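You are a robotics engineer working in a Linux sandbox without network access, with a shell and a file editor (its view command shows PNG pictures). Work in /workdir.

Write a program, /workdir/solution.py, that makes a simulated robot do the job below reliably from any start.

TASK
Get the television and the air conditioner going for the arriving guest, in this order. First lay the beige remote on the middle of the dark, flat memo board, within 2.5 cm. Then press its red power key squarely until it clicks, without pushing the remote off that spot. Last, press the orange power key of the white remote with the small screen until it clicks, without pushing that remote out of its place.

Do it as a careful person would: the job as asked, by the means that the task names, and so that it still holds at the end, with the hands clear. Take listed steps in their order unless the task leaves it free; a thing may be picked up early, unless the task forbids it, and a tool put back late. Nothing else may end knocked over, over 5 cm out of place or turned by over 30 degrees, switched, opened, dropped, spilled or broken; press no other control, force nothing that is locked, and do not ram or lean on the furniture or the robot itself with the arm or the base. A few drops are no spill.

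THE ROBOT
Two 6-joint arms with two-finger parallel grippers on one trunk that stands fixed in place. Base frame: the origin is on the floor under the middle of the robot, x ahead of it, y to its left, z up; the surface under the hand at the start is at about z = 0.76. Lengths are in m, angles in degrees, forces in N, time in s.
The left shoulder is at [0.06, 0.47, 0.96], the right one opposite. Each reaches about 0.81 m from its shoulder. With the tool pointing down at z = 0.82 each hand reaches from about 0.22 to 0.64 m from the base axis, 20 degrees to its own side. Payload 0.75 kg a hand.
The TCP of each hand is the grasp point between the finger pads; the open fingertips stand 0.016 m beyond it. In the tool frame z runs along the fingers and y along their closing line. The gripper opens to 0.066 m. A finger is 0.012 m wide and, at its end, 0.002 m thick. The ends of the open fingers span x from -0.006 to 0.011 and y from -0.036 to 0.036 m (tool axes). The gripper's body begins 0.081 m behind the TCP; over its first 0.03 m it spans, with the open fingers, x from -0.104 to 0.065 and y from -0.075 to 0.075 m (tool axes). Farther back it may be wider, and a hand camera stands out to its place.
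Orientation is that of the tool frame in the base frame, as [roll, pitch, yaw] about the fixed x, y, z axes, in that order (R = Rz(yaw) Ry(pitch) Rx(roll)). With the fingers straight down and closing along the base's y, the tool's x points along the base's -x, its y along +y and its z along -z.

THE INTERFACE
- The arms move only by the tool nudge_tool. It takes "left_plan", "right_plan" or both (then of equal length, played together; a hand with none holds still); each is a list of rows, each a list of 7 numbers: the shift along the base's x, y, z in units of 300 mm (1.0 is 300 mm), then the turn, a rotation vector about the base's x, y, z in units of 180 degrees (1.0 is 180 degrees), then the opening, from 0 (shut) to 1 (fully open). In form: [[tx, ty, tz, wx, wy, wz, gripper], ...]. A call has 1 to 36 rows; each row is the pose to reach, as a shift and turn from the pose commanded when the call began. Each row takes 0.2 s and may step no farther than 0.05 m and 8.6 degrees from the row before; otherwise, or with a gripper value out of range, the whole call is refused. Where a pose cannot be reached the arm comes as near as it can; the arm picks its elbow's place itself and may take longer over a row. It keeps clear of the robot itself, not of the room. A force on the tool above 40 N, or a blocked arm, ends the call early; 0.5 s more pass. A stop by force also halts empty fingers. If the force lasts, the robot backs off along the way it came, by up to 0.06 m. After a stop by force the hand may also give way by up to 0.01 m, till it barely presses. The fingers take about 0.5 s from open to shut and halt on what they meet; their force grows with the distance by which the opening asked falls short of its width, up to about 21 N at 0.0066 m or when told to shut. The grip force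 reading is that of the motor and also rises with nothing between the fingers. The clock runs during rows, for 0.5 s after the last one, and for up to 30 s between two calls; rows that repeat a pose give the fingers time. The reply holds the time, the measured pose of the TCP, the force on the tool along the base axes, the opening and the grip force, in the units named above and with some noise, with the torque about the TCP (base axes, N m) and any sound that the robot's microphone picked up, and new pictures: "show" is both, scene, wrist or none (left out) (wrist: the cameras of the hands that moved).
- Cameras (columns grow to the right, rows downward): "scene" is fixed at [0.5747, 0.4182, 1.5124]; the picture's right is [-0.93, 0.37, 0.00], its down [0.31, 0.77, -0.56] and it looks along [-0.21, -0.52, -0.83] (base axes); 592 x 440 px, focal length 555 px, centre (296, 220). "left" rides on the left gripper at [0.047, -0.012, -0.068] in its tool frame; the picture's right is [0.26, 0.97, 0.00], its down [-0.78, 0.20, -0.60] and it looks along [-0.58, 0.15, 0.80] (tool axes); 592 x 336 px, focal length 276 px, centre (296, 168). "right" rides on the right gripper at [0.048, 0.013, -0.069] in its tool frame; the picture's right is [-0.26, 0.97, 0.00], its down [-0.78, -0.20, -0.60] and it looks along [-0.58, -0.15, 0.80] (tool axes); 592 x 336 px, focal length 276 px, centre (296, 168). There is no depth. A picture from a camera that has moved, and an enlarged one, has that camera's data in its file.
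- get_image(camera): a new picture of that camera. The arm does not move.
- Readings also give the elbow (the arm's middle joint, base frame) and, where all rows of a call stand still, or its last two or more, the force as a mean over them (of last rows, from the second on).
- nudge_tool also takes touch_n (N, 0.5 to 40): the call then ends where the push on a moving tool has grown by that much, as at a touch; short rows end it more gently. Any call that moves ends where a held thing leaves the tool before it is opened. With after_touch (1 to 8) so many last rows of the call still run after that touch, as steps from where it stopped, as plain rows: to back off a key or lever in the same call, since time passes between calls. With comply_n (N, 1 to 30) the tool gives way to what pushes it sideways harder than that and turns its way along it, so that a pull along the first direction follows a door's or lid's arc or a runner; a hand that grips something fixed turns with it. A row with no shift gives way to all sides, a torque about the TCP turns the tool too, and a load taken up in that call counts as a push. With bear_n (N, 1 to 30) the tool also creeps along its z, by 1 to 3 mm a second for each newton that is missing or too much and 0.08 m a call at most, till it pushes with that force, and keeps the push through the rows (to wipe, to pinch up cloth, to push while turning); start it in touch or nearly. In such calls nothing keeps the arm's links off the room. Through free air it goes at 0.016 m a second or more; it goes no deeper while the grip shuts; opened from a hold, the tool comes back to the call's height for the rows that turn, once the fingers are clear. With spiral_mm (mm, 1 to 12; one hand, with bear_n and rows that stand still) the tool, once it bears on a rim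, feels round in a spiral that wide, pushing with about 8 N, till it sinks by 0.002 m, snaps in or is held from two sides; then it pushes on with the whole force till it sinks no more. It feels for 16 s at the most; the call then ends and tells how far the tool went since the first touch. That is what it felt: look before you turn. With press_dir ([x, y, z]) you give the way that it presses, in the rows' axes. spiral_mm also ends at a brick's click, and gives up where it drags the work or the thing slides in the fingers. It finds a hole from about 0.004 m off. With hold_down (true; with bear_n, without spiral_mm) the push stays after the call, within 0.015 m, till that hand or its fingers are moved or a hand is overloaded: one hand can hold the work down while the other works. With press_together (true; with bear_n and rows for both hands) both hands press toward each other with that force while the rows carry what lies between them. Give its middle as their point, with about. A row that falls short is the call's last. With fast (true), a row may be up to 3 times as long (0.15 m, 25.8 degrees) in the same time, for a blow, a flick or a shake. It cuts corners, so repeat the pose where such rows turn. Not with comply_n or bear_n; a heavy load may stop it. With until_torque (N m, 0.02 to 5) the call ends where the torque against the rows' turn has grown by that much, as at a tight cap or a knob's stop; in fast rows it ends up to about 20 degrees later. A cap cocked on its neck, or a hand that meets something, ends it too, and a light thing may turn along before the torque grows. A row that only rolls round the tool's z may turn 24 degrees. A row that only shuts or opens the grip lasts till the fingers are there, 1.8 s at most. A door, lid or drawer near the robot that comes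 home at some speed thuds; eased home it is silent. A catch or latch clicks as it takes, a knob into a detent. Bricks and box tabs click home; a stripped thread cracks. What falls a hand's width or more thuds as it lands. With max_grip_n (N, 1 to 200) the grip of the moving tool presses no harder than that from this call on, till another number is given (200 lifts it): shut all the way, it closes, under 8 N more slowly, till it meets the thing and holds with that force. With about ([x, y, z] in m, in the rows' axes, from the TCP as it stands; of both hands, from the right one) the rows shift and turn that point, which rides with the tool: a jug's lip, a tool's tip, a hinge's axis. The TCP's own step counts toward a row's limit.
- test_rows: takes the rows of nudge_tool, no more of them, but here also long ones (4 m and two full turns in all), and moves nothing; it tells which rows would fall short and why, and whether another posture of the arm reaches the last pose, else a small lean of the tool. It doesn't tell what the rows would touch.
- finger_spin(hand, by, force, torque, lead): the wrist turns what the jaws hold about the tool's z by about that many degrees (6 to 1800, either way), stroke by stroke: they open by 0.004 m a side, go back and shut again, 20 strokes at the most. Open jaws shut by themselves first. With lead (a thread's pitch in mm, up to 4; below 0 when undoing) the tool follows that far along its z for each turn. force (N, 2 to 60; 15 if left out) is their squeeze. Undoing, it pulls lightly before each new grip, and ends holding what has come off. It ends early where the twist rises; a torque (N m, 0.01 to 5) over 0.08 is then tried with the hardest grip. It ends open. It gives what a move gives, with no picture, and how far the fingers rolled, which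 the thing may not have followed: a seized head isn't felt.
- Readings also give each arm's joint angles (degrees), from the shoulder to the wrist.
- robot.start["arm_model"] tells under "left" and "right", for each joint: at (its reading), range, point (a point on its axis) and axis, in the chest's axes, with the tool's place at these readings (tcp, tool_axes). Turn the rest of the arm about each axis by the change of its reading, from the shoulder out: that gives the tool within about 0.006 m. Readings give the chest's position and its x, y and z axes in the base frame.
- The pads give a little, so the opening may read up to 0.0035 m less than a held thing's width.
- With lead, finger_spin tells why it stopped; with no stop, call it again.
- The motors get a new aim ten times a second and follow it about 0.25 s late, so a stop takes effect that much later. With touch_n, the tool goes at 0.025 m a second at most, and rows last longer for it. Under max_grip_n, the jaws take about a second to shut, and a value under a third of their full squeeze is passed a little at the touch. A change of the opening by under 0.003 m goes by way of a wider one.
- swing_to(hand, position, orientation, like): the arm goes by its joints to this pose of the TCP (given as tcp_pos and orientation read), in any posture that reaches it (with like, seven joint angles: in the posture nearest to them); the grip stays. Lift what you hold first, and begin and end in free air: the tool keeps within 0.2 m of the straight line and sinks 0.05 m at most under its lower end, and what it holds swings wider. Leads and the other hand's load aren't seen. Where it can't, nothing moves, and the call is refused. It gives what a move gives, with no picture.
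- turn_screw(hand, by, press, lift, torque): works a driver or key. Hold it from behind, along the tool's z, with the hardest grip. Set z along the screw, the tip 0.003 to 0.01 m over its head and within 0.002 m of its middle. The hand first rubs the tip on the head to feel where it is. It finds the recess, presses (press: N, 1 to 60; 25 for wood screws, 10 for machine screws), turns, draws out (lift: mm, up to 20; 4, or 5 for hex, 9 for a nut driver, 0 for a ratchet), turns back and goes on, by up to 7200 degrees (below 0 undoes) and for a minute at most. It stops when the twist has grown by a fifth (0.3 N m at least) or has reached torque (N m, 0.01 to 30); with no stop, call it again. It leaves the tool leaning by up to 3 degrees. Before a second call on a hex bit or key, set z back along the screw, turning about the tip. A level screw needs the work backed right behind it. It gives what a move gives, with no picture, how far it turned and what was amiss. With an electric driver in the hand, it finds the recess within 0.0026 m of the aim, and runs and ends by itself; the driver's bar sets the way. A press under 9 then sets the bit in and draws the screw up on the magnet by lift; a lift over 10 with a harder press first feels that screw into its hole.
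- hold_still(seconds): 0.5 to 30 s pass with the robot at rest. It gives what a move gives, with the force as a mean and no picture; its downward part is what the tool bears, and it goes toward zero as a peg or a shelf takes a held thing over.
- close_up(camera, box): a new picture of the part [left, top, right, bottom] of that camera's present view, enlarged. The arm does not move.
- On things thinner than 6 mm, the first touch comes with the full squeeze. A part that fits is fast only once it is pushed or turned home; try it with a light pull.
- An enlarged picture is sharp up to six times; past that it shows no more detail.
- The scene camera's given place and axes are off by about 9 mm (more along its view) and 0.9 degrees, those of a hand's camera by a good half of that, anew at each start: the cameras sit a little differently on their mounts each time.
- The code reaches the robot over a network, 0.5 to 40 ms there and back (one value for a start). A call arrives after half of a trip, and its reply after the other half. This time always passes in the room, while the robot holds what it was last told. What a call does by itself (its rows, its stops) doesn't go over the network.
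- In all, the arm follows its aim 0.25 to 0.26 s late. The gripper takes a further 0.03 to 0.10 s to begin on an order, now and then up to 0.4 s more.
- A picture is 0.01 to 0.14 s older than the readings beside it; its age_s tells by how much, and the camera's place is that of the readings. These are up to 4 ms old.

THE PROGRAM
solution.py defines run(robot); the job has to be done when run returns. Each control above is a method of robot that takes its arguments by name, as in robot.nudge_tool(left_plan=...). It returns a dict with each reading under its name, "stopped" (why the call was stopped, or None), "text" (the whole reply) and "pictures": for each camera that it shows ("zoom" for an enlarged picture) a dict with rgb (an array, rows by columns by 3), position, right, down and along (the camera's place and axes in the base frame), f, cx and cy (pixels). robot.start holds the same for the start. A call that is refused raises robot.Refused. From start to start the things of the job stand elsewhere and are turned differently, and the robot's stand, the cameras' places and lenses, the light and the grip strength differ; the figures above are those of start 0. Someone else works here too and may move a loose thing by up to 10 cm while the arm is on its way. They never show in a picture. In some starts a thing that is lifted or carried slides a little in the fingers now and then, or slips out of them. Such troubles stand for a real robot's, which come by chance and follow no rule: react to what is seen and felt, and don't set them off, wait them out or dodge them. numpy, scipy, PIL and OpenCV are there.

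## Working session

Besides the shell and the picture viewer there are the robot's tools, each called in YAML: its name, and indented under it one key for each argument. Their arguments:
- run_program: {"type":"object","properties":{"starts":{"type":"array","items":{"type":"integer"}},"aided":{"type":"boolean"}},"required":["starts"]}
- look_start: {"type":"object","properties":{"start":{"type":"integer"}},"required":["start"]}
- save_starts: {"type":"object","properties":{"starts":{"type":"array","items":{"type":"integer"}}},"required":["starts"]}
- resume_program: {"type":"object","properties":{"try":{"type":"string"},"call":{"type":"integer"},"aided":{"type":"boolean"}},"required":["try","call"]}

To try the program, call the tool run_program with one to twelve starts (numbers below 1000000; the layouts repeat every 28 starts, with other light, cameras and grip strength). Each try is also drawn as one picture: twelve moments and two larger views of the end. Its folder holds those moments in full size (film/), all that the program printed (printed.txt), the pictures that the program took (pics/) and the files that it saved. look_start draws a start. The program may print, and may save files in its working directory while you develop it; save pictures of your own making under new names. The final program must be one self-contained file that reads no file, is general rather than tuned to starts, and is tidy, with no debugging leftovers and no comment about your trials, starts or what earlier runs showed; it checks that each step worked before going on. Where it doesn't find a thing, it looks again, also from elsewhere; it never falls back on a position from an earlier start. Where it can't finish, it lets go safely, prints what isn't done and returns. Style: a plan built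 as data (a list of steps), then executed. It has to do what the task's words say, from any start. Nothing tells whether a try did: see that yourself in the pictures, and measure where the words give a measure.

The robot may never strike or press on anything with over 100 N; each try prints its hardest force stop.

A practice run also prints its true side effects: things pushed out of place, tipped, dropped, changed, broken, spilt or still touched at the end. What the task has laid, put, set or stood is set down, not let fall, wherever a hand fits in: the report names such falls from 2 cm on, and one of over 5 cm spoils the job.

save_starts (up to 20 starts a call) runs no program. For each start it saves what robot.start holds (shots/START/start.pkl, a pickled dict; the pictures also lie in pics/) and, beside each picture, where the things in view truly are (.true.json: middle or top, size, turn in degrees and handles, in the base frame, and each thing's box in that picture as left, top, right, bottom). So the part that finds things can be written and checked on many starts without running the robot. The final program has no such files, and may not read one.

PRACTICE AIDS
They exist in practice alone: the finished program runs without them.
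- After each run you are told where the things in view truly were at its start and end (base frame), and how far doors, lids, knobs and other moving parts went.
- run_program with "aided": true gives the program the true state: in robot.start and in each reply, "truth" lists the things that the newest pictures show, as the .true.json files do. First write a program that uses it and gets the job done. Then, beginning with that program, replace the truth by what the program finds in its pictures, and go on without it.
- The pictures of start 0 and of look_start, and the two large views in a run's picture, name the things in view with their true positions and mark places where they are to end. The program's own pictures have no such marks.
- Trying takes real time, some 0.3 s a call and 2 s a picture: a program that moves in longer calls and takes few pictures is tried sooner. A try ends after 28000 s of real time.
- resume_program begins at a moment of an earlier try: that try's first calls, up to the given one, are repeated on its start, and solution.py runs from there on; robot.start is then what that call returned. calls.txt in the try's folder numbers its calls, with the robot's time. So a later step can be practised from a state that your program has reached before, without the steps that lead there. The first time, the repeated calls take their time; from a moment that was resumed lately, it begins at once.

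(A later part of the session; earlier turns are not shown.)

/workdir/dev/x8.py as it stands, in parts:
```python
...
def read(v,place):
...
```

```bash
cd /workdir && cat dev/mk.sh && dev/mk.sh final && wc -l solution.py && python3 -c "import ast;ast.parse(open('solution.py').read())" && sed -n 1,330p solution.py
```

```text
#!/bin/sh
cd /workdir
if [ "$1" = final ]; then cat src/*.py > solution.py; else cat src/*.py dev/tail.py > solution.py; fi
python3 -c "import solution" && wc -l solution.py; rm -rf __pycache__
1511 solution.py
1511 solution.py
"""Lay the beige remote on the memo board, press its power key, then press the white remote's.

The scene camera finds the things and the obstacles. The hand cameras, calibrated on their own
fingertips, guide every grasp, set-down and key press. Lengths are in m, angles in rad.
"""
from contextlib import suppress
from copy import copy
from dataclasses import dataclass, field
from functools import partial
from itertools import product

import cv2
import numpy as np
from scipy.spatial.transform import Rotation

DEG = np.pi / 180
UP = np.array([0.0, 0.0, 1.0])

DESK_Z = 0.76
DESK_MIDDLE = np.array([0.52, 0.0, DESK_Z])
WALL_HEIGHT, WALL_THICKNESS = 0.123, 0.02  # the upstand between the robot and the desk
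MAP_CELL = 0.004

OPEN = 0.066
STRADDLE = 0.046  # the narrowest opening that still passes over the beige remote
TRAVEL_Z = 1.02  # clears everything on the desk
STANDOFF = 0.085  # height over its goal from which a hand comes down
CARRY_HEIGHT = 0.026
KEY_STROKE = 0.015  # how far beyond a key's top the soft arm is aimed, for a push of about 10 N
AMPLE = 0.03  # more clearance than this is no gain
REGRASP_COST = 12
MAX_ATTEMPTS = 24


class Setback(Exception):
    """A step did not work out; it may be tried again after a fresh look."""


class GiveUp(Exception):
    """The job cannot be finished safely."""


# ---------------------------------------------------------------- poses (4 x 4 matrices)

def make_pose(position=(0, 0, 0), turn=(0, 0, 0)):
    """Pose(s) from position(s) and rotation vector(s)."""
    position, turn = np.broadcast_arrays(np.asarray(position, float), np.asarray(turn, float))
    pose = np.zeros(position.shape[:-1] + (4, 4))
    matrices = Rotation.from_rotvec(turn.reshape(-1, 3).copy()).as_matrix()
    pose[..., :3, :3] = matrices.reshape(position.shape + (3,))
    pose[..., :3, 3] = position
    pose[..., 3, 3] = 1
    return pose


def turn_about(axis, angle):
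    i, j = {"x": (1, 2), "y": (2, 0), "z": (0, 1)}[axis]
    pose = np.tile(np.eye(4), np.shape(angle) + (1, 1))
    pose[..., i, i] = pose[..., j, j] = np.cos(angle)
    pose[..., j, i] = np.sin(angle)
    pose[..., i, j] = -pose[..., j, i]
    return pose


def flat_pose(x, y, z, yaw):
    return shifted(turn_about("z", yaw), np.stack(np.broadcast_arrays(x, y, z), -1))


def transform(pose, points):
    return np.asarray(points) @ np.swapaxes(pose[..., :3, :3], -1, -2) + pose[..., None, :3, 3]


def point_of(pose, point):
    return pose[..., :3, :3] @ np.asarray(point, float) + pose[..., :3, 3]


def adjusted(pose, change):
    """The pose shifted by change[:3] and turned about its own origin by change[3:], in base axes."""
    return shifted(turned(pose, Rotation.from_rotvec(change[3:]).as_matrix()), change[:3])


def difference(pose, other):
    """The change with which adjusted() takes other to pose."""
    turn = Rotation.from_matrix(pose[:3, :3] @ other[:3, :3].T).as_rotvec()
    return np.r_[pose[:3, 3] - other[:3, 3], turn]


def line(start, goal, step=0.015):
    """Poses at even steps along the straight way from start to goal."""
    change = difference(goal, start)
    count = int(max(np.linalg.norm(change[:3]), 0.15 * np.linalg.norm(change[3:])) / step) + 1
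    return np.array([adjusted(start, change * (k + 1) / count) for k in range(count)])


def shifted(pose, shift):
    change = np.zeros(np.shape(shift)[:-1] + (4, 4))
    change[..., :3, 3] = shift
    return pose + change


def turned(pose, rotation):
    """The pose(s) turned about their own origins by a rotation matrix in base axes."""
    result = pose.copy()
    result[..., :3, :3] = rotation @ pose[..., :3, :3]
    return result


def yaw_of(pose):
    return np.arctan2(pose[..., 1, 0], pose[..., 0, 0])


def levelled(pose, z):
    return flat_pose(pose[0, 3], pose[1, 3], z, yaw_of(pose))


def wrapped(angle):
    return (angle + np.pi) % (2 * np.pi) - np.pi


def gap_between(pose, other):
    """Level distance between the origins."""
    return np.linalg.norm(pose[..., :2, 3] - other[..., :2, 3], axis=-1)


def grid(*axes):
    """All combinations of these values, as one flat array for each axis."""
    return [axis.ravel() for axis in np.meshgrid(*axes)]


# ---------------------------------------------------------------- what the things look like

# Directions in RGB along which the inside of an outline differs from its outside.
PALE = [(0, 1, 0), (0.7, 0, -0.7)]
DARK = [(-0.5, -0.8, -0.3)]
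WARM = [(0.2, -0.7, -0.7)]
SLATE = [(-0.8, 0.2, 0.55)]
TAN = [(0, 1, 0)]
WHITE = [(0.3, 0.3, 0.3)]
BLACK = [(-1, 0, 0)]

# The middle of the white remote's screen, and the strokes that it shows: (across, along) in mm from there.
SCREEN = (0.0491, 0)
DIGITS_WHEN_ON = [[(1.5, -4.6), (7.3, -4.6), (7, -3.3), (2.5, 0.7), (2, 2.7), (3, 4.2), (6, 4.2), (7, 3)],
                  [(-6, -4.7), (-6, 4.4), (-5, 4.4), (-0.9, -2), (-0.9, -2.6), (-7.7, -2.6)]]
DASHES_WHEN_OFF = [[(side * 2, 2), (side * 6.8, 2), (side * 6.8, 3), (side * 2, 3)] for side in (1, -1)]


@dataclass
class Part:
    """A convex solid, and the colour steps (inside minus outside) that may mark its outline."""
    points: np.ndarray
    steps: list
    cut_z: float = -1.0  # below this the solid is only a cut through something larger


@dataclass(eq=False)
class Thing:
    """Origin: the middle of its underside; x runs along its length."""
    name: str
    size: tuple
    parts: list
    key: tuple = None  # the middle of the power key's top
    key_hue: float = None
    telling: int = 150  # so many points of its outlines must be in view to recognise it


def rounded_ring(length, width, radius, z, middle=(0, 0)):
    angle = np.concatenate([np.linspace(k, k + 1, 5) for k in range(4)]) * np.pi / 2
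    sx, sy = np.repeat([1, -1, -1, 1], 5), np.repeat([1, 1, -1, -1], 5)
    return np.c_[middle[0] + sx * (length / 2 - radius) + radius * np.cos(angle),
                 middle[1] + sy * (width / 2 - radius) + radius * np.sin(angle), np.full(20, z)]


def slab(size, radius, bevel, steps):
    length, width, height = size
    levels = [(0, 1), (0.3, 0.3), (1, 0)]
    rings = [rounded_ring(length - 2 * inset * bevel, width - 2 * inset * bevel, radius - inset * bevel, z)
             for depth, inset in levels for z in (depth * bevel, height - depth * bevel)]
    return Part(np.vstack(rings), steps)


def button(middle, length, width, radius, foot, top, steps):
    return Part(np.vstack([rounded_ring(length, width, radius, z, middle) for z in (foot, top)]), steps)


def tv_remote():
    size, foot, top = (0.148, 0.0398, 0.0165), 0.0165, 0.0177
    parts = [slab(size, 0.006, 0.003, PALE),
             button((0.063, -0.0108), 0.0081, 0.0092, 0.003, foot, top, WARM),
             button((0.063, 0.0108), 0.0061, 0.0092, 0.003, foot, top, DARK)]
    parts += [button((x, y), 0.0096, 0.0091, 0.003, foot, top, DARK)
              for x in (0.048, 0.0355) for y in (-0.0115, 0, 0.0115)]
    return Thing("beige remote", size, parts, key=(0.063, -0.0108, top), key_hue=0.22)


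def ac_remote():
    size, foot, top = (0.1578, 0.0446, 0.0185), 0.0185, 0.0197
    parts = [slab(size, 0.0083, 0.0022, PALE),
             button((-0.030, -0.0095), 0.0092, 0.0126, 0.0032, foot, top, WARM),
             button(SCREEN, 0.0395, 0.0337, 0.0001, foot, foot + 0.0002, DARK),
             button(SCREEN, 0.0347, 0.0298, 0.0001, foot, foot + 0.0004, DARK)]
    parts += [button((x, y), 0.0094, 0.0127, 0.0032, foot, top, DARK)
              for x in (-0.051, -0.030, -0.011, 0.008) for y in (-0.0095, 0.0095) if x != -0.030 or y > 0]
    return Thing("white remote", size, parts, key=(-0.030, -0.0095, top), key_hue=0.46)


def memo_board():
    size = (0.172, 0.110, 0.008)
    return Thing("memo board", size, [slab(size, 0.007, 0.0015, SLATE)], telling=60)


def wooden_tray():
    corners = [(end * x, side * y, z) for end in (1, -1) for side in (1, -1)
               for x, y, z in ((0.208, 0.138, 0), (0.21, 0.14, 0.044), (0.21, 0.065, 0.062))]
    return Thing("tray", (0.42, 0.28, 0.044), [Part(np.array(corners), TAN)])


def water_bottle():
    parts = [button((0, 0), 0.03, 0.03, 0.015, 0.163, 0.178, WHITE),
             button((0, 0), 0.058, 0.058, 0.029, 0, 0.15, [])]
    return Thing("bottle", (0.058, 0.058, 0.178), parts)


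TV, AC, BOARD, TRAY, BOTTLE = tv_remote(), ac_remote(), memo_board(), wooden_tray(), water_bottle()


def finger(width, side, sections):
    """Corners of one finger in the tool's frame, from sections (z, x range, y range off its inner face)."""
    return np.array([[x, side * (width / 2 + y), z] for z, xs, ys in sections for x in xs for y in ys])


FINGER_END = (0.0025, 0, 0.016)  # midway between the fingertips, in the tool's frame
FINGERTIP = [(0.016, (-0.0024, 0.0075), (0, 0.0021)), (-0.009, (-0.0115, 0.0127), (0.0022, 0.0125))]
WHOLE_FINGER = [(0.016, (-0.003, 0.008), (0, 0.0025)), (-0.024, (-0.018, 0.018), (0.003, 0.02)),
                (-0.044, (-0.026, 0.029), (0.004, 0.026))]


def fingertips(width):
    return [Part(finger(width, side, FINGERTIP), BLACK, cut_z=-0.0085) for side in (1, -1)]


# ---------------------------------------------------------------- pictures and outline fitting

class View:
    """A picture with its camera's pose (x right, y down, z ahead)."""

    def __init__(self, picture, pose=None):
        self.rgb = cv2.GaussianBlur(picture["rgb"].astype(np.float32), (0, 0), 0.7)
        self.pose = camera_pose(picture) if pose is None else pose
        self.f = picture["f"]
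        self.centre = np.array([picture["cx"], picture["cy"]]) - 0.5
        self.clear = np.zeros(self.rgb.shape[:2], np.uint8)
        self.clear[2:-2, 2:-2] = 1
        self.hidden = []

    def pixels(self, points):
        local = (points - self.pose[:3, 3]) @ self.pose[:3, :3]
        return self.centre + self.f * local[..., :2] / np.maximum(local[..., 2:], 0.005)

    def on_level(self, pixels, z):
        """Where the rays through these pixels meet the height z."""
        flat = (np.asarray(pixels, float) - self.centre) / self.f
        rays = flat @ self.pose[:3, :2].T + self.pose[:3, 2]
        return self.pose[:3, 3] + rays * (z - self.pose[2, 3]) / rays[..., 2:]

    def sample(self, pixels, image=None):
        pixels = np.clip(pixels, -9, 9999).astype(np.float32)
        return cv2.remap(self.rgb if image is None else image, pixels, None, cv2.INTER_LINEAR)

    def colours(self, points):
        return self.sample(self.pixels(points)[None])[0]

    def shows(self, points):
        return self.sample(self.pixels(points)[None], self.clear)[0] > 0

    def hide(self, points, margin=3):
        """Leave out what lies behind the convex solid with these corners."""
        self.hidden.append(points)
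        hull = cv2.convexHull(np.clip(self.pixels(points), -9999, 9999).astype(np.int32))
        cv2.fillConvexPoly(self.clear, hull, 0)
        cv2.polylines(self.clear, [hull], True, 0, 2 * margin)


def camera_pose(picture):
    pose = make_pose(picture["position"])
    axes = np.array([picture["right"], picture["down"], picture["along"]]).T
    pose[:3, :3] = Rotation.from_matrix(axes).as_matrix()
    return pose


def outline(view, pose, part):
    """Evenly spread points of a part's outline that are in view: own coordinates, pixels, normals."""
    pixels = view.pixels(transform(pose, part.points))
    start = cv2.convexHull(pixels.astype(np.float32), returnPoints=False)[:, 0]
    end = np.roll(start, -1)
    sides = pixels[end] - pixels[start]
    lengths = np.linalg.norm(sides, axis=1) + 1e-9
    reached = np.cumsum(lengths)
    marks = np.arange(0, reached[-1], np.clip(np.sqrt(reached[-1]) / 4, 2, 10))
    side = np.searchsorted(reached, marks)
    share = 1 - (reached[side] - marks)[:, None] / lengths[side, None]
    depth = (transform(pose, part.points) - view.pose[:3, 3]) @ view.pose[:3, 2]
    near, far = np.maximum(depth[start[side], None], 0.005), np.maximum(depth[end[side], None], 0.005)
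    weight = share * near / (share * near + (1 - share) * far)
    points = (1 - weight) * part.points[start[side]] + weight * part.points[end[side]]
    spots = pixels[start[side]] + share * sides[side]
    normals = sides[side, ::-1] * [1, -1] / lengths[side, None]
    seen = (view.sample(spots[None], view.clear)[0] > 0) & (points[:, 2] > part.cut_z)
    return points[seen], spots[seen], normals[seen]


def edge_offsets(view, spots, normals, steps, reach):
    """How far along each normal the fitting colour step lies, in pixels; nan where there is none."""
    along = np.arange(-reach - 1.5, reach + 1.6, 0.5)
    rays = spots[:, None] + along[:, None] * normals[:, None]
    aside = normals[:, None, ::-1] * [1, -1]
    colours = sum(view.sample(rays + k * aside) for k in (-1, 0, 1)) / 3
    strength = ((colours[:, :-4] - colours[:, 4:]) @ np.array(steps).T).max(-1)
    strength *= view.sample(rays[:, 2:-2], view.clear)
    before, here, after = strength[:, :-2], strength[:, 1:-1], strength[:, 2:]
    along = along[3:-3]
    merit = np.where((here > before) & (here >= after) & (here > 6),
                     np.sqrt(np.abs(here)) * np.exp(-0.7 * (along / reach) ** 2), 0)
    best = np.arange(len(spots)), merit.argmax(1)
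    bend = np.minimum(before[best] - 2 * here[best] + after[best], -1e-6)
    offsets = along[best[1]] + 0.25 * (before[best] - after[best]) / bend
    return np.where(merit[best] > 0, offsets, np.nan)


def match_edges(views, pose, parts, reach):
```

run_program:
  starts: [200,201,202,203,204,205,206,207,208,209,210,211]
  aided: false

```text
start 200: the program ran to its end; ended at 285 s after 108 calls; force stops 0; side effects: none; picture: runs/029_start200/film.png
truly, at the start (base frame, m): TV remote middle [0.595, -0.106, 0.768], turned 90.0 degrees; memo board middle [0.462, 0.011, 0.764], turned -111.0 degrees; air conditioner power key middle [0.563, 0.174, 0.778], slid to -0.0 (shut 0.0, open 0.002); air conditioner remote middle [0.532, 0.168, 0.769], turned 84.0 degrees; lid middle [0.35, 0.22, 0.931], turned 70.0 degrees; lid middle [0.345, 0.29, 0.931], turned 85.0 degrees; water bottle middle [0.35, 0.22, 0.847], turned 70.0 degrees; lid middle [0.35, 0.36, 0.931], turned 100.0 degrees; water bottle middle [0.345, 0.29, 0.847], turned 85.0 degrees; night light middle [0.315, 0.06, 0.835], turned 90.0 degrees; water bottle middle [0.35, 0.36, 0.847], turned 100.0 degrees; lid middle [0.345, 0.43, 0.931], turned 115.0 degrees; warmer key middle [0.525, 0.178, 0.778], slid to -0.0 (shut 0.0, open 0.002); cooler key middle [0.523, 0.159, 0.778], slid to -0.0 (shut 0.0, open 0.002); swing key middle [0.544, 0.176, 0.778], slid to -0.0 (shut 0.0, open 0.002); fan speed key middle [0.542, 0.157, 0.778], slid to -0.0 (shut 0.0, open 0.002)
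truly, at the end (base frame, m): TV remote middle [0.468, 0.012, 0.775], turned 72.0 degrees; memo board middle [0.462, 0.011, 0.764], turned -111.0 degrees; TV power key middle [0.525, -0.017, 0.784], slid to -0.0 (shut 0.0, open 0.002); air conditioner power key middle [0.565, 0.172, 0.778], slid to -0.0 (shut 0.0, open 0.002); air conditioner remote middle [0.534, 0.166, 0.769], turned 84.0 degrees; lid middle [0.345, 0.43, 0.931], turned 115.0 degrees; lid middle [0.35, 0.36, 0.931], turned 100.0 degrees; lid middle [0.345, 0.29, 0.931], turned 85.0 degrees; lid middle [0.355, 0.54, 0.867], turned 90.0 degrees; water bottle middle [0.345, 0.43, 0.847], turned 115.0 degrees; water bottle middle [0.35, 0.36, 0.847], turned 100.0 degrees; tea tin middle [0.355, 0.54, 0.816], turned 90.0 degrees; lid middle [0.35, 0.22, 0.931], turned 70.0 degrees; water bottle middle [0.345, 0.29, 0.847], turned 85.0 degrees; water bottle middle [0.35, 0.22, 0.847], turned 70.0 degrees; mug middle [0.42, 0.67, 0.807], turned 60.0 degrees
truly, parts that move: air conditioner power key slides from 0 (shut) to 2 (open) mm: -0 at the start, -0 to 1.5 on the way, -0 at the end; warmer key slides from 0 (shut) to 2 (open) mm: -0 at the start, -0 to -0 on the way, -0 at the end; cooler key slides from 0 (shut) to 2 (open) mm: -0 at the start, -0 to -0 on the way, -0 at the end; swing key slides from 0 (shut) to 2 (open) mm: -0 at the start, -0 to -0 on the way, -0 at the end; fan speed key slides from 0 (shut) to 2 (open) mm: -0 at the start, -0 to -0 on the way, -0 at the end; TV power key slides from 0 (shut) to 2 (open) mm: -0 at the start, -0 to 1.5 on the way, -0 at the end; TV remote key 0 slides from 0 (shut) to 2 (open) mm: -0 at the start, -0 to -0 on the way, -0 at the end; TV remote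 key 8 slides from 0 (shut) to 2 (open) mm: -0 at the start, -0 to -0 on the way, -0 at the end
Next: align the hands with the scene camera
Next: lay the beige remote on the middle of the memo board
Next: press the red power key of the beige remote
Next: press the orange power key of the white remote
Done: the beige remote lies on the memo board and both power keys have clicked.

start 201: the program ran to its end; ended at 226 s after 105 calls; force stops 0; side effects: none; picture: runs/029_start201/film.png
truly, at the start (base frame, m): TV remote middle [0.6, -0.193, 0.768], turned 90.0 degrees; memo board middle [0.516, -0.063, 0.764], turned 114.0 degrees; TV power key middle [0.663, -0.204, 0.776], slid to -0.0 (shut 0.0, open 0.002); air conditioner power key middle [0.53, 0.083, 0.778], slid to -0.0 (shut 0.0, open 0.002); air conditioner remote middle [0.499, 0.076, 0.769], turned 85.0 degrees; lid middle [0.4, 0.17, 0.931], turned 70.0 degrees; night light middle [0.365, 0.01, 0.835], turned 90.0 degrees; lid middle [0.395, 0.24, 0.931], turned 85.0 degrees; water bottle middle [0.4, 0.17, 0.847], turned 70.0 degrees; water bottle middle [0.395, 0.24, 0.847], turned 85.0 degrees; lid middle [0.4, 0.31, 0.931], turned 100.0 degrees; TV remote key 0 middle [0.564, -0.193, 0.776], slid to -0.0 (shut 0.0, open 0.002); cooler key middle [0.49, 0.067, 0.778], slid to -0.0 (shut 0.0, open 0.002); warmer key middle [0.492, 0.086, 0.778], slid to -0.0 (shut 0.0, open 0.002); TV remote key 9 middle [0.581, -0.205, 0.776], slid to -0.0 (shut 0.0, open 0.002); TV remote key 8 middle [0.581, -0.193, 0.776], slid to -0.0 (shut 0.0, open 0.002)
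truly, at the end (base frame, m): TV remote middle [0.518, -0.063, 0.775], turned 85.0 degrees; memo board middle [0.516, -0.063, 0.764], turned 114.0 degrees; TV power key middle [0.58, -0.08, 0.784], slid to -0.0 (shut 0.0, open 0.002); air conditioner power key middle [0.53, 0.083, 0.778], slid to -0.0 (shut 0.0, open 0.002); air conditioner remote middle [0.499, 0.076, 0.769], turned 85.0 degrees; lid middle [0.4, 0.31, 0.931], turned 100.0 degrees; lid middle [0.395, 0.24, 0.931], turned 85.0 degrees; water bottle middle [0.4, 0.31, 0.847], turned 100.0 degrees; lid middle [0.4, 0.17, 0.931], turned 70.0 degrees; water bottle middle [0.395, 0.24, 0.847], turned 85.0 degrees
truly, parts that move: TV power key slides from 0 (shut) to 2 (open) mm: -0 at the start, -0 to 1.5 on the way, -0 at the end; air conditioner power key slides from 0 (shut) to 2 (open) mm: -0 at the start, -0 to 1.5 on the way, -0 at the end; TV remote key 0 slides from 0 (shut) to 2 (open) mm: -0 at the start, -0 to -0 on the way, -0 at the end; cooler key slides from 0 (shut) to 2 (open) mm: -0 at the start, -0 to -0 on the way, -0 at the end; warmer key slides from 0 (shut) to 2 (open) mm: -0 at the start, -0 to -0 on the way, -0 at the end; TV remote key 9 slides from 0 (shut) to 2 (open) mm: -0 at the start, -0 to -0 on the way, -0 at the end; TV remote key 8 slides from 0 (shut) to 2 (open) mm: -0 at the start, -0 to -0 on the way, -0 at the end; fan speed key slides from 0 (shut) to 2 (open) mm: -0 at the start, -0 to -0 on the way, -0 at the end
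Next: align the hands with the scene camera
Next: lay the beige remote on the middle of the memo board
Next: press the red power key of the beige remote
Next: press the orange power key of the white remote
Done: the beige remote lies on the memo board and both power keys have clicked.

start 202: the program ran to its end; ended at 309 s after 153 calls; force stops 0; side effects: none; picture: runs/029_start202/film.png
truly, at the start (base frame, m): TV remote middle [0.523, -0.131, 0.768], turned 90.0 degrees; memo board middle [0.515, -0.003, 0.764], turned -110.0 degrees; TV power key middle [0.586, -0.141, 0.776], slid to -0.0 (shut 0.0, open 0.002); air conditioner power key middle [0.489, 0.115, 0.778], slid to -0.0 (shut 0.0, open 0.002); air conditioner remote middle [0.517, 0.129, 0.769], turned -82.0 degrees; lid middle [0.4, 0.22, 0.931], turned 70.0 degrees; night light middle [0.365, 0.06, 0.835], turned 90.0 degrees; lid middle [0.395, 0.29, 0.931], turned 85.0 degrees; water bottle middle [0.4, 0.22, 0.847], turned 70.0 degrees; TV remote key 0 middle [0.487, -0.131, 0.776], slid to -0.0 (shut 0.0, open 0.002); water bottle middle [0.395, 0.29, 0.847], turned 85.0 degrees; TV remote key 9 middle [0.504, -0.142, 0.776], slid to -0.0 (shut 0.0, open 0.002); TV remote key 8 middle [0.504, -0.131, 0.776], slid to -0.0 (shut 0.0, open 0.002); TV remote key 7 middle [0.504, -0.119, 0.776], slid to -0.0 (shut 0.0, open 0.002); lid middle [0.4, 0.36, 0.931], turned 100.0 degrees; sleep key middle [0.465, 0.131, 0.778], slid to -0.0 (shut 0.0, open 0.002)
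truly, at the end (base frame, m): TV remote middle [0.516, 0.0, 0.775], turned -50.0 degrees; memo board middle [0.515, -0.003, 0.764], turned -110.0 degrees; TV power key middle [0.461, -0.032, 0.784], slid to -0.0 (shut 0.0, open 0.002); air conditioner power key middle [0.489, 0.115, 0.778], slid to -0.0 (shut 0.0, open 0.002); air conditioner remote middle [0.517, 0.129, 0.769], turned -82.0 degrees; lid middle [0.4, 0.36, 0.931], turned 100.0 degrees; lid middle [0.395, 0.29, 0.931], turned 85.0 degrees; water bottle middle [0.4, 0.36, 0.847], turned 100.0 degrees; lid middle [0.4, 0.22, 0.931], turned 70.0 degrees; water bottle middle [0.395, 0.29, 0.847], turned 85.0 degrees; water bottle middle [0.4, 0.22, 0.847], turned 70.0 degrees
truly, parts that move: TV power key slides from 0 (shut) to 2 (open) mm: -0 at the start, -0 to 1.5 on the way, -0 at the end; air conditioner power key slides from 0 (shut) to 2 (open) mm: -0 at the start, -0 to 1.5 on the way, -0 at the end; TV remote key 0 slides from 0 (shut) to 2 (open) mm: -0 at the start, -0 to -0 on the way, -0 at the end; TV remote key 9 slides from 0 (shut) to 2 (open) mm: -0 at the start, -0 to -0 on the way, -0 at the end; TV remote key 8 slides from 0 (shut) to 2 (open) mm: -0 at the start, -0 to -0 on the way, -0 at the end; TV remote key 7 slides from 0 (shut) to 2 (open) mm: -0 at the start, -0 to -0 on the way, -0 at the end; sleep key slides from 0 (shut) to 2 (open) mm: -0 at the start, -0 to -0 on the way, -0 at the end; display light key slides from 0 (shut) to 2 (open) mm: -0 at the start, -0 to -0 on the way, -0 at the end
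Next: align the hands with the scene camera
Next: lay the beige remote on the middle of the memo board
Next: lay the beige remote on the middle of the memo board
Next: press the red power key of the beige remote
Next: press the orange power key of the white remote
Done: the beige remote lies on the memo board and both power keys have clicked.

start 203: the program ran to its end; ended at 360 s after 183 calls; force stops 0; side effects: none; picture: runs/029_start203/film.png
truly, at the start (base frame, m): TV remote middle [0.606, -0.095, 0.768], turned 90.0 degrees; memo board middle [0.466, 0.052, 0.764], turned 16.0 degrees; TV power key middle [0.669, -0.105, 0.776], slid to -0.0 (shut 0.0, open 0.002); air conditioner power key middle [0.573, 0.207, 0.778], slid to -0.0 (shut 0.0, open 0.002); air conditioner remote middle [0.542, 0.205, 0.769], turned 76.0 degrees; lid middle [0.4, 0.27, 0.931], turned 70.0 degrees; night light middle [0.365, 0.11, 0.835], turned 90.0 degrees; lid middle [0.395, 0.34, 0.931], turned 85.0 degrees; water bottle middle [0.4, 0.27, 0.847], turned 70.0 degrees; lid middle [0.4, 0.41, 0.931], turned 100.0 degrees; water bottle middle [0.395, 0.34, 0.847], turned 85.0 degrees; wooden tray middle [0.51, -0.365, 0.791], turned 90.0 degrees; TV remote key 1 middle [0.621, -0.083, 0.776], slid to -0.0 (shut 0.0, open 0.002); water bottle middle [0.4, 0.41, 0.847], turned 100.0 degrees; channel down key middle [0.642, -0.106, 0.776], slid to -0.0 (shut 0.0, open 0.002); cooler key middle [0.532, 0.198, 0.778], slid to -0.0 (shut 0.0, open 0.002)
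truly, at the end (base frame, m): TV remote middle [0.465, 0.047, 0.775], turned -154.0 degrees; memo board middle [0.466, 0.052, 0.764], turned 16.0 degrees; TV power key middle [0.448, 0.109, 0.784], slid to -0.0 (shut 0.0, open 0.002); air conditioner power key middle [0.573, 0.207, 0.778], slid to -0.0 (shut 0.0, open 0.002); air conditioner remote middle [0.542, 0.205, 0.769], turned 76.0 degrees; lid middle [0.395, 0.48, 0.931], turned 115.0 degrees; lid middle [0.4, 0.41, 0.931], turned 100.0 degrees; lid middle [0.395, 0.34, 0.931], turned 85.0 degrees; lid middle [0.4, 0.27, 0.931], turned 70.0 degrees; water bottle middle [0.395, 0.48, 0.847], turned 115.0 degrees; lid middle [0.405, 0.59, 0.867], turned 90.0 degrees; water bottle middle [0.4, 0.41, 0.847], turned 100.0 degrees; water bottle middle [0.395, 0.34, 0.847], turned 85.0 degrees; tea tin middle [0.405, 0.59, 0.816], turned 90.0 degrees; water bottle middle [0.4, 0.27, 0.847], turned 70.0 degrees
truly, parts that move: TV power key slides from 0 (shut) to 2 (open) mm: -0 at the start, -0 to 1.5 on the way, -0 at the end; air conditioner power key slides from 0 (shut) to 2 (open) mm: -0 at the start, -0 to 1.5 on the way, -0 at the end; TV remote key 1 slides from 0 (shut) to 2 (open) mm: -0 at the start, -0 to -0 on the way, -0 at the end; channel down key slides from 0 (shut) to 2 (open) mm: -0 at the start, -0 to -0 on the way, -0 at the end; cooler key slides from 0 (shut) to 2 (open) mm: -0 at the start, -0 to -0 on the way, -0 at the end; warmer key slides from 0 (shut) to 2 (open) mm: -0 at the start, -0 to -0 on the way, -0 at the end; fan speed key slides from 0 (shut) to 2 (open) mm: -0 at the start, -0 to -0 on the way, -0 at the end; TV remote key 0 slides from 0 (shut) to 2 (open) mm: -0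 at the start, -0 to -0 on the way, -0 at the end
Next: align the hands with the scene camera
Next: lay the beige remote on the middle of the memo board
Setback: the right arm was stopped: stopped in row 5 (right hand): the held thing left the tool; the commanded pose is now the measured one
Next: lay the beige remote on the middle of the memo board
Next: lay the beige remote on the middle of the memo board
Next: press the red power key of the beige remote
Next: press the orange power key of the white remote
Done: the beige remote lies on the memo board and both power keys have clicked.

start 204: the program ran to its end; ended at 349 s after 166 calls; force stops 0; side effects: none; picture: runs/029_start204/film.png
truly, at the start (base frame, m): TV remote middle [0.598, -0.217, 0.768], turned 90.0 degrees; memo board middle [0.636, -0.098, 0.764], turned 77.0 degrees; TV power key middle [0.661, -0.228, 0.776], slid to -0.0 (shut 0.0, open 0.002); air conditioner power key middle [0.544, 0.055, 0.778], slid to -0.0 (shut 0.0, open 0.002); air conditioner remote middle [0.514, 0.046, 0.769], turned 90.0 degrees; lid middle [0.35, 0.12, 0.931], turned 70.0 degrees; lid middle [0.345, 0.19, 0.931], turned 85.0 degrees; water bottle middle [0.35, 0.12, 0.847], turned 70.0 degrees; night light middle [0.315, -0.04, 0.835], turned 90.0 degrees; water bottle middle [0.345, 0.19, 0.847], turned 85.0 degrees; TV remote key 0 middle [0.562, -0.217, 0.776], slid to -0.0 (shut 0.0, open 0.002); TV remote key 8 middle [0.579, -0.217, 0.776], slid to -0.0 (shut 0.0, open 0.002); cooler key middle [0.506, 0.037, 0.778], slid to -0.0 (shut 0.0, open 0.002); warmer key middle [0.506, 0.056, 0.778], slid to -0.0 (shut 0.0, open 0.002); water bottle middle [0.35, 0.26, 0.847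], turned 100.0 degrees; TV remote key 4 middle [0.596, -0.206, 0.776], slid to -0.0 (shut 0.0, open 0.002)
truly, at the end (base frame, m): TV remote middle [0.595, -0.062, 0.775], turned -54.0 degrees; memo board middle [0.595, -0.065, 0.764], turned 77.0 degrees; TV power key middle [0.538, -0.091, 0.784], slid to -0.0 (shut 0.0, open 0.002); air conditioner power key middle [0.545, 0.055, 0.778], slid to -0.0 (shut 0.0, open 0.002); air conditioner remote middle [0.515, 0.045, 0.769], turned 90.0 degrees; lid middle [0.345, 0.19, 0.931], turned 85.0 degrees; water bottle middle [0.35, 0.26, 0.847], turned 100.0 degrees; water bottle middle [0.345, 0.19, 0.847], turned 85.0 degrees; lid middle [0.35, 0.12, 0.931], turned 70.0 degrees; wooden tray middle [0.46, -0.515, 0.791], turned 90.0 degrees
truly, parts that move: TV power key slides from 0 (shut) to 2 (open) mm: -0 at the start, -0 to 1.5 on the way, -0 at the end; air conditioner power key slides from 0 (shut) to 2 (open) mm: -0 at the start, -0 to 1.5 on the way, -0 at the end; TV remote key 0 slides from 0 (shut) to 2 (open) mm: -0 at the start, -0 to -0 on the way, -0 at the end; TV remote key 8 slides from 0 (shut) to 2 (open) mm: -0 at the start, -0 to -0 on the way, -0 at the end; cooler key slides from 0 (shut) to 2 (open) mm: -0 at the start, -0 to -0 on the way, -0 at the end; warmer key slides from 0 (shut) to 2 (open) mm: -0 at the start, -0 to -0 on the way, -0 at the end; TV remote key 4 slides from 0 (shut) to 2 (open) mm: -0 at the start, -0 to -0 on the way, -0 at the end; fan speed key slides from 0 (shut) to 2 (open) mm: -0 at the start, -0 to -0 on the way, -0 at the end
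Next: align the hands with the scene camera
Next: lay the beige remote on the middle of the memo board
Next: align the hands with the scene camera
Next: lay the beige remote on the middle of the memo board
Next: press the red power key of the beige remote
Next: press the orange power key of the white remote
Done: the beige remote lies on the memo board and both power keys have clicked.

start 205: the program ran to its end; ended at 315 s after 150 calls; force stops 0; side effects: none; picture: runs/029_start205/film.png
truly, at the start (base frame, m): TV remote middle [0.597, -0.104, 0.768], turned 90.0 degrees; memo board middle [0.532, -0.004, 0.764], turned 91.0 degrees; TV power key middle [0.66, -0.114, 0.776], slid to -0.0 (shut 0.0, open 0.002); air conditioner power key middle [0.599, 0.123, 0.778], slid to -0.0 (shut 0.0, open 0.002); air conditioner remote middle [0.568, 0.125, 0.769], turned 69.0 degrees; lid middle [0.35, 0.22, 0.931], turned 70.0 degrees; night light middle [0.315, 0.06, 0.835], turned 90.0 degrees; lid middle [0.345, 0.29, 0.931], turned 85.0 degrees; water bottle middle [0.35, 0.22, 0.847], turned 70.0 degrees; water bottle middle [0.345, 0.29, 0.847], turned 85.0 degrees; TV remote key 0 middle [0.561, -0.104, 0.776], slid to -0.0 (shut 0.0, open 0.002); TV remote key 9 middle [0.578, -0.115, 0.776], slid to -0.0 (shut 0.0, open 0.002); TV remote key 8 middle [0.578, -0.104, 0.776], slid to -0.0 (shut 0.0, open 0.002); TV remote key 7 middle [0.578, -0.092, 0.776], slid to -0.0 (shut 0.0, open 0.002); TV remote key 6 middle [0.595, -0.115, 0.776], slid to -0.0 (shut 0.0, open 0.002); TV remote key 5 middle [0.595, -0.104, 0.776], slid to -0.0 (shut 0.0, open 0.002)
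truly, at the end (base frame, m): TV remote middle [0.53, 0.0, 0.775], turned -50.0 degrees; memo board middle [0.532, -0.004, 0.764], turned 91.0 degrees; TV power key middle [0.476, -0.033, 0.784], slid to -0.0 (shut 0.0, open 0.002); air conditioner power key middle [0.6, 0.123, 0.778], slid to -0.0 (shut 0.0, open 0.002); air conditioner remote middle [0.568, 0.125, 0.769], turned 69.0 degrees; lid middle [0.345, 0.29, 0.931], turned 85.0 degrees; water bottle middle [0.35, 0.36, 0.847], turned 100.0 degrees; lid middle [0.35, 0.22, 0.931], turned 70.0 degrees; water bottle middle [0.345, 0.29, 0.847], turned 85.0 degrees; water bottle middle [0.35, 0.22, 0.847], turned 70.0 degrees; wooden tray middle [0.46, -0.415, 0.791], turned 90.0 degrees; plain slipper middle [0.499, 0.39, 0.775]
truly, parts that move: TV power key slides from 0 (shut) to 2 (open) mm: -0 at the start, -0 to 1.5 on the way, -0 at the end; air conditioner power key slides from 0 (shut) to 2 (open) mm: -0 at the start, -0 to 1.5 on the way, -0 at the end; TV remote key 0 slides from 0 (shut) to 2 (open) mm: -0 at the start, -0 to -0 on the way, -0 at the end; TV remote key 9 slides from 0 (shut) to 2 (open) mm: -0 at the start, -0 to -0 on the way, -0 at the end; TV remote key 8 slides from 0 (shut) to 2 (open) mm: -0 at the start, -0 to -0 on the way, -0 at the end; TV remote key 7 slides from 0 (shut) to 2 (open) mm: -0 at the start, -0 to -0 on the way, -0 at the end; TV remote key 6 slides from 0 (shut) to 2 (open) mm: -0 at the start, -0 to -0 on the way, -0 at the end; TV remote key 5 slides from 0 (shut) to 2 (open) mm: -0 at the start, -0 to -0 on the way, -0 at the end
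Next: align the hands with the scene camera
Next: lay the beige remote on the middle of the memo board
Next: lay the beige remote on the middle of the memo board
Next: press the red power key of the beige remote
Next: press the orange power key of the white remote
Done: the beige remote lies on the memo board and both power keys have clicked.

start 206: the program ran to its end; ended at 228 s after 108 calls; force stops 0; side effects: none; picture: runs/029_start206/film.png
truly, at the start (base frame, m): TV remote middle [0.562, -0.103, 0.768], turned 90.0 degrees; memo board middle [0.48, 0.002, 0.764], turned 90.0 degrees; air conditioner power key middle [0.582, 0.099, 0.778], slid to -0.0 (shut 0.0, open 0.002); air conditioner remote middle [0.612, 0.107, 0.769], turned -93.0 degrees; lid middle [0.35, 0.22, 0.931], turned 70.0 degrees; night light middle [0.315, 0.06, 0.835], turned 90.0 degrees; lid middle [0.345, 0.29, 0.931], turned 85.0 degrees; water bottle middle [0.35, 0.22, 0.847], turned 70.0 degrees; lid middle [0.35, 0.36, 0.931], turned 100.0 degrees; water bottle middle [0.345, 0.29, 0.847], turned 85.0 degrees; water bottle middle [0.35, 0.36, 0.847], turned 100.0 degrees; lid middle [0.345, 0.43, 0.931], turned 115.0 degrees; channel down key middle [0.598, -0.115, 0.776], slid to -0.0 (shut 0.0, open 0.002); last channel key middle [0.598, -0.103, 0.776], slid to -0.0 (shut 0.0, open 0.002); volume down key middle [0.598, -0.092, 0.776], slid to -0.0 (shut 0.0, open 0.002); channel up key middle [0.61, -0.115, 0.776], slid to -0.0 (shut 0.0, open 0.002)
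truly, at the end (base frame, m): TV remote middle [0.485, 0.001, 0.775], turned 149.0 degrees; memo board middle [0.48, 0.002, 0.764], turned 90.0 degrees; TV power key middle [0.526, 0.05, 0.784], slid to -0.0 (shut 0.0, open 0.002); air conditioner power key middle [0.582, 0.099, 0.778], slid to -0.0 (shut 0.0, open 0.002); air conditioner remote middle [0.612, 0.107, 0.769], turned -93.0 degrees; lid middle [0.345, 0.29, 0.931], turned 85.0 degrees; water bottle middle [0.35, 0.36, 0.847], turned 100.0 degrees; lid middle [0.35, 0.22, 0.931], turned 70.0 degrees; water bottle middle [0.345, 0.29, 0.847], turned 85.0 degrees; water bottle middle [0.35, 0.22, 0.847], turned 70.0 degrees; wooden tray middle [0.46, -0.415, 0.791], turned 90.0 degrees
truly, parts that move: air conditioner power key slides from 0 (shut) to 2 (open) mm: -0 at the start, -0 to 1.5 on the way, -0 at the end; channel down key slides from 0 (shut) to 2 (open) mm: -0 at the start, -0 to -0 on the way, -0 at the end; last channel key slides from 0 (shut) to 2 (open) mm: -0 at the start, -0 to -0 on the way, -0 at the end; volume down key slides from 0 (shut) to 2 (open) mm: -0 at the start, -0 to -0 on the way, -0 at the end; channel up key slides from 0 (shut) to 2 (open) mm: -0 at the start, -0 to -0 on the way, -0 at the end; display light key slides from 0 (shut) to 2 (open) mm: -0 at the start, -0 to -0 on the way, -0 at the end; sleep key slides from 0 (shut) to 2 (open) mm: -0 at the start, -0 to -0 on the way, -0 at the end; mode key slides from 0 (shut) to 2 (open) mm: -0 at the start, -0 to -0 on the way, -0 at the end
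Next: align the hands with the scene camera
Next: lay the beige remote on the middle of the memo board
Next: press the red power key of the beige remote
Next: press the orange power key of the white remote
Done: the beige remote lies on the memo board and both power keys have clicked.

start 207: the program ran to its end; ended at 233 s after 110 calls; force stops 0; side effects: none; picture: runs/029_start207/film.png
truly, at the start (base frame, m): TV remote middle [0.487, -0.198, 0.768], turned 90.0 degrees; memo board middle [0.512, -0.061, 0.764], turned 71.0 degrees; TV power key middle [0.55, -0.208, 0.776], slid to -0.0 (shut 0.0, open 0.002); air conditioner power key middle [0.514, 0.124, 0.778], slid to -0.0 (shut 0.0, open 0.002); air conditioner remote middle [0.483, 0.125, 0.769], turned 70.0 degrees; lid middle [0.35, 0.17, 0.931], turned 70.0 degrees; lid middle [0.345, 0.24, 0.931], turned 85.0 degrees; night light middle [0.315, 0.01, 0.835], turned 90.0 degrees; TV remote key 0 middle [0.451, -0.198, 0.776], slid to -0.0 (shut 0.0, open 0.002); TV remote key 7 middle [0.468, -0.186, 0.776], slid to -0.0 (shut 0.0, open 0.002); TV remote key 8 middle [0.468, -0.198, 0.776], slid to -0.0 (shut 0.0, open 0.002); TV remote key 9 middle [0.468, -0.209, 0.776], slid to -0.0 (shut 0.0, open 0.002); water bottle middle [0.35, 0.17, 0.847], turned 70.0 degrees; TV remote key 4 middle [0.485, -0.186, 0.776], slid to -0.0 (shut 0.0, open 0.002); TV remote key 5 middle [0.485, -0.198, 0.776], slid to -0.0 (shut 0.0, open 0.002); TV remote key 6 middle [0.485, -0.209, 0.776], slid to -0.0 (shut 0.0, open 0.002)
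truly, at the end (base frame, m): TV remote middle [0.519, -0.06, 0.775], turned -90.0 degrees; memo board middle [0.512, -0.061, 0.764], turned 70.0 degrees; TV power key middle [0.456, -0.05, 0.784], slid to -0.0 (shut 0.0, open 0.002); air conditioner power key middle [0.515, 0.124, 0.778], slid to -0.0 (shut 0.0, open 0.002); air conditioner remote middle [0.484, 0.125, 0.769], turned 70.0 degrees; lid middle [0.345, 0.38, 0.931], turned 115.0 degrees; lid middle [0.35, 0.31, 0.931], turned 100.0 degrees; lid middle [0.355, 0.49, 0.867], turned 90.0 degrees; lid middle [0.345, 0.24, 0.931], turned 85.0 degrees; water bottle middle [0.345, 0.38, 0.847], turned 115.0 degrees; tea tin middle [0.355, 0.49, 0.816], turned 90.0 degrees; water bottle middle [0.35, 0.31, 0.847], turned 100.0 degrees; lid middle [0.35, 0.17, 0.931], turned 70.0 degrees; water bottle middle [0.345, 0.24, 0.847], turned 85.0 degrees; water bottle middle [0.35, 0.17, 0.847], turned 70.0 degrees; wooden tray middle [0.46, -0.465, 0.791], turned 90.0 degrees
truly, parts that move: TV power key slides from 0 (shut) to 2 (open) mm: -0 at the start, -0 to 1.5 on the way, -0 at the end; air conditioner power key slides from 0 (shut) to 2 (open) mm: -0 at the start, -0 to 1.5 on the way, -0 at the end; TV remote key 0 slides from 0 (shut) to 2 (open) mm: -0 at the start, -0 to -0 on the way, -0 at the end; TV remote key 7 slides from 0 (shut) to 2 (open) mm: -0 at the start, -0 to -0 on the way, -0 at the end; TV remote key 8 slides from 0 (shut) to 2 (open) mm: -0 at the start, -0 to -0 on the way, -0 at the end; TV remote key 9 slides from 0 (shut) to 2 (open) mm: -0 at the start, -0 to -0 on the way, -0 at the end; TV remote key 4 slides from 0 (shut) to 2 (open) mm: -0 at the start, -0 to -0 on the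 way, -0 at the end; TV remote key 5 slides from 0 (shut) to 2 (open) mm: -0 at the start, -0 to -0 on the way, -0 at the end
Next: align the hands with the scene camera
Next: lay the beige remote on the middle of the memo board
Next: press the red power key of the beige remote
Next: press the orange power key of the white remote
Done: the beige remote lies on the memo board and both power keys have clicked.

start 208: the program ran to its end; ended at 242 s after 111 calls; force stops 0; side effects: none; picture: runs/029_start208/film.png
truly, at the start (base frame, m): TV remote middle [0.409, -0.186, 0.768], turned 90.0 degrees; memo board middle [0.527, -0.039, 0.764], turned -74.0 degrees; TV power key middle [0.472, -0.197, 0.776], slid to -0.0 (shut 0.0, open 0.002); air conditioner power key middle [0.512, 0.139, 0.778], slid to -0.0 (shut 0.0, open 0.002); air conditioner remote middle [0.487, 0.12, 0.769], turned 109.0 degrees; lid middle [0.35, 0.17, 0.931], turned 70.0 degrees; lid middle [0.345, 0.24, 0.931], turned 85.0 degrees; water bottle middle [0.35, 0.17, 0.847], turned 70.0 degrees; night light middle [0.315, 0.01, 0.835], turned 90.0 degrees; TV remote key 0 middle [0.373, -0.186, 0.776], slid to -0.0 (shut 0.0, open 0.002); TV remote key 9 middle [0.39, -0.198, 0.776], slid to -0.0 (shut 0.0, open 0.002); TV remote key 8 middle [0.39, -0.186, 0.776], slid to -0.0 (shut 0.0, open 0.002); TV remote key 7 middle [0.39, -0.175, 0.776], slid to -0.0 (shut 0.0, open 0.002); TV remote key 6 middle [0.407, -0.198, 0.776], slid to -0.0 (shut 0.0, open 0.002); TV remote key 5 middle [0.407, -0.186, 0.776], slid to -0.0 (shut 0.0, open 0.002); TV remote key 4 middle [0.407, -0.175, 0.776], slid to -0.0 (shut 0.0, open 0.002)
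truly, at the end (base frame, m): TV remote middle [0.528, -0.038, 0.775], turned -53.0 degrees; memo board middle [0.527, -0.039, 0.764], turned -74.0 degrees; TV power key middle [0.471, -0.067, 0.784], slid to -0.0 (shut 0.0, open 0.002); air conditioner power key middle [0.513, 0.138, 0.778], slid to -0.0 (shut 0.0, open 0.002); air conditioner remote middle [0.487, 0.119, 0.769], turned 109.0 degrees; lid middle [0.345, 0.24, 0.931], turned 85.0 degrees; water bottle middle [0.35, 0.31, 0.847], turned 100.0 degrees; lid middle [0.35, 0.17, 0.931], turned 70.0 degrees; water bottle middle [0.345, 0.24, 0.847], turned 85.0 degrees; wooden tray middle [0.46, -0.465, 0.791], turned 90.0 degrees; water bottle middle [0.35, 0.17, 0.847], turned 70.0 degrees
truly, parts that move: TV power key slides from 0 (shut) to 2 (open) mm: -0 at the start, -0 to 1.5 on the way, -0 at the end; air conditioner power key slides from 0 (shut) to 2 (open) mm: -0 at the start, -0 to 1.5 on the way, -0 at the end; TV remote key 0 slides from 0 (shut) to 2 (open) mm: -0 at the start, -0 to -0 on the way, -0 at the end; TV remote key 9 slides from 0 (shut) to 2 (open) mm: -0 at the start, -0 to -0 on the way, -0 at the end; TV remote key 8 slides from 0 (shut) to 2 (open) mm: -0 at the start, -0 to -0 on the way, -0 at the end; TV remote key 7 slides from 0 (shut) to 2 (open) mm: -0 at the start, -0 to -0 on the way, -0 at the end; TV remote key 6 slides from 0 (shut) to 2 (open) mm: -0 at the start, -0 to -0 on the way, -0 at the end; TV remote key 5 slides from 0 (shut) to 2 (open) mm: -0 at the start, -0 to -0 on the way, -0 at the end
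Next: align the hands with the scene camera
Next: lay the beige remote on the middle of the memo board
Next: press the red power key of the beige remote
Next: press the orange power key of the white remote
Done: the beige remote lies on the memo board and both power keys have clicked.

start 209: the program ran to its end; ended at 413 s after 206 calls; force stops 0; side effects: none; picture: runs/029_start209/film.png
truly, at the start (base frame, m): TV remote middle [0.566, -0.132, 0.768], turned 90.0 degrees; memo board middle [0.52, 0.0, 0.764], turned 90.0 degrees; TV power key middle [0.629, -0.143, 0.776], slid to -0.0 (shut 0.0, open 0.002); air conditioner power key middle [0.55, 0.132, 0.778], slid to -0.0 (shut 0.0, open 0.002); air conditioner remote middle [0.525, 0.151, 0.769], turned 35.0 degrees; lid middle [0.35, 0.22, 0.931], turned 70.0 degrees; lid middle [0.345, 0.29, 0.931], turned 85.0 degrees; night light middle [0.315, 0.06, 0.835], turned 90.0 degrees; water bottle middle [0.35, 0.22, 0.847], turned 70.0 degrees; water bottle middle [0.345, 0.29, 0.847], turned 85.0 degrees; lid middle [0.35, 0.36, 0.931], turned 100.0 degrees; cooler key middle [0.513, 0.152, 0.778], slid to -0.0 (shut 0.0, open 0.002); water bottle middle [0.35, 0.36, 0.847], turned 100.0 degrees; fan speed key middle [0.523, 0.137, 0.778], slid to -0.0 (shut 0.0, open 0.002); warmer key middle [0.528, 0.163, 0.778], slid to -0.0 (shut 0.0, open 0.002); mode key middle [0.534, 0.121, 0.778], slid to -0.0 (shut 0.0, open 0.002)
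truly, at the end (base frame, m): TV remote middle [0.529, 0.002, 0.775], turned -59.0 degrees; memo board middle [0.52, 0.0, 0.764], turned 90.0 degrees; TV power key middle [0.47, -0.022, 0.784], slid to -0.0 (shut 0.0, open 0.002); air conditioner power key middle [0.55, 0.131, 0.778], slid to -0.0 (shut 0.0, open 0.002); air conditioner remote middle [0.525, 0.151, 0.769], turned 35.0 degrees; lid middle [0.345, 0.29, 0.931], turned 85.0 degrees; lid middle [0.35, 0.22, 0.931], turned 70.0 degrees; water bottle middle [0.345, 0.29, 0.847], turned 85.0 degrees; water bottle middle [0.35, 0.22, 0.847], turned 70.0 degrees; wooden tray middle [0.46, -0.415, 0.791], turned 90.0 degrees
truly, parts that move: TV power key slides from 0 (shut) to 2 (open) mm: -0 at the start, -0 to 1.5 on the way, -0 at the end; air conditioner power key slides from 0 (shut) to 2 (open) mm: -0 at the start, -0 to 1.5 on the way, -0 at the end; cooler key slides from 0 (shut) to 2 (open) mm: -0 at the start, -0 to -0 on the way, -0 at the end; fan speed key slides from 0 (shut) to 2 (open) mm: -0 at the start, -0 to -0 on the way, -0 at the end; warmer key slides from 0 (shut) to 2 (open) mm: -0 at the start, -0 to -0 on the way, -0 at the end; mode key slides from 0 (shut) to 2 (open) mm: -0 at the start, -0 to -0 on the way, -0 at the end; TV remote key 0 slides from 0 (shut) to 2 (open) mm: -0 at the start, -0 to -0 on the way, -0 at the end; TV remote key 7 slides from 0 (shut) to 2 (open) mm: -0 at the start, -0 to -0 on the way, -0 at the end
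Next: align the hands with the scene camera
Next: lay the beige remote on the middle of the memo board
Setback: the right arm was stopped: stopped in row 5 (right hand): the held thing left the tool; the commanded pose is now the measured one
Next: lay the beige remote on the middle of the memo board
Next: lay the beige remote on the middle of the memo board
Setback: the right arm was stopped: stopped in row 24 (right hand): the held thing left the tool; the commanded pose is now the measured one
Next: lay the beige remote on the middle of the memo board
Next: press the red power key of the beige remote
Next: press the orange power key of the white remote
Done: the beige remote lies on the memo board and both power keys have clicked.

start 210: the program ran to its end; ended at 244 s after 109 calls; force stops 0; side effects: none; picture: runs/029_start210/film.png
truly, at the start (base frame, m): TV remote middle [0.624, -0.155, 0.768], turned 90.0 degrees; memo board middle [0.432, 0.006, 0.764], turned -66.0 degrees; TV power key middle [0.687, -0.166, 0.776], slid to -0.0 (shut 0.0, open 0.002); air conditioner power key middle [0.615, 0.14, 0.778], slid to -0.0 (shut 0.0, open 0.002); air conditioner remote middle [0.634, 0.115, 0.769], turned -161.0 degrees; lid middle [0.35, 0.22, 0.931], turned 70.0 degrees; night light middle [0.315, 0.06, 0.835], turned 90.0 degrees; lid middle [0.345, 0.29, 0.931], turned 85.0 degrees; water bottle middle [0.35, 0.22, 0.847], turned 70.0 degrees; wooden tray middle [0.46, -0.415, 0.791], turned 90.0 degrees; lid middle [0.35, 0.36, 0.931], turned 100.0 degrees; water bottle middle [0.345, 0.29, 0.847], turned 85.0 degrees; channel down key middle [0.66, -0.167, 0.776], slid to -0.0 (shut 0.0, open 0.002); last channel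 key middle [0.66, -0.155, 0.776], slid to -0.0 (shut 0.0, open 0.002); volume down key middle [0.66, -0.144, 0.776], slid to -0.0 (shut 0.0, open 0.002); water bottle middle [0.35, 0.36, 0.847], turned 100.0 degrees
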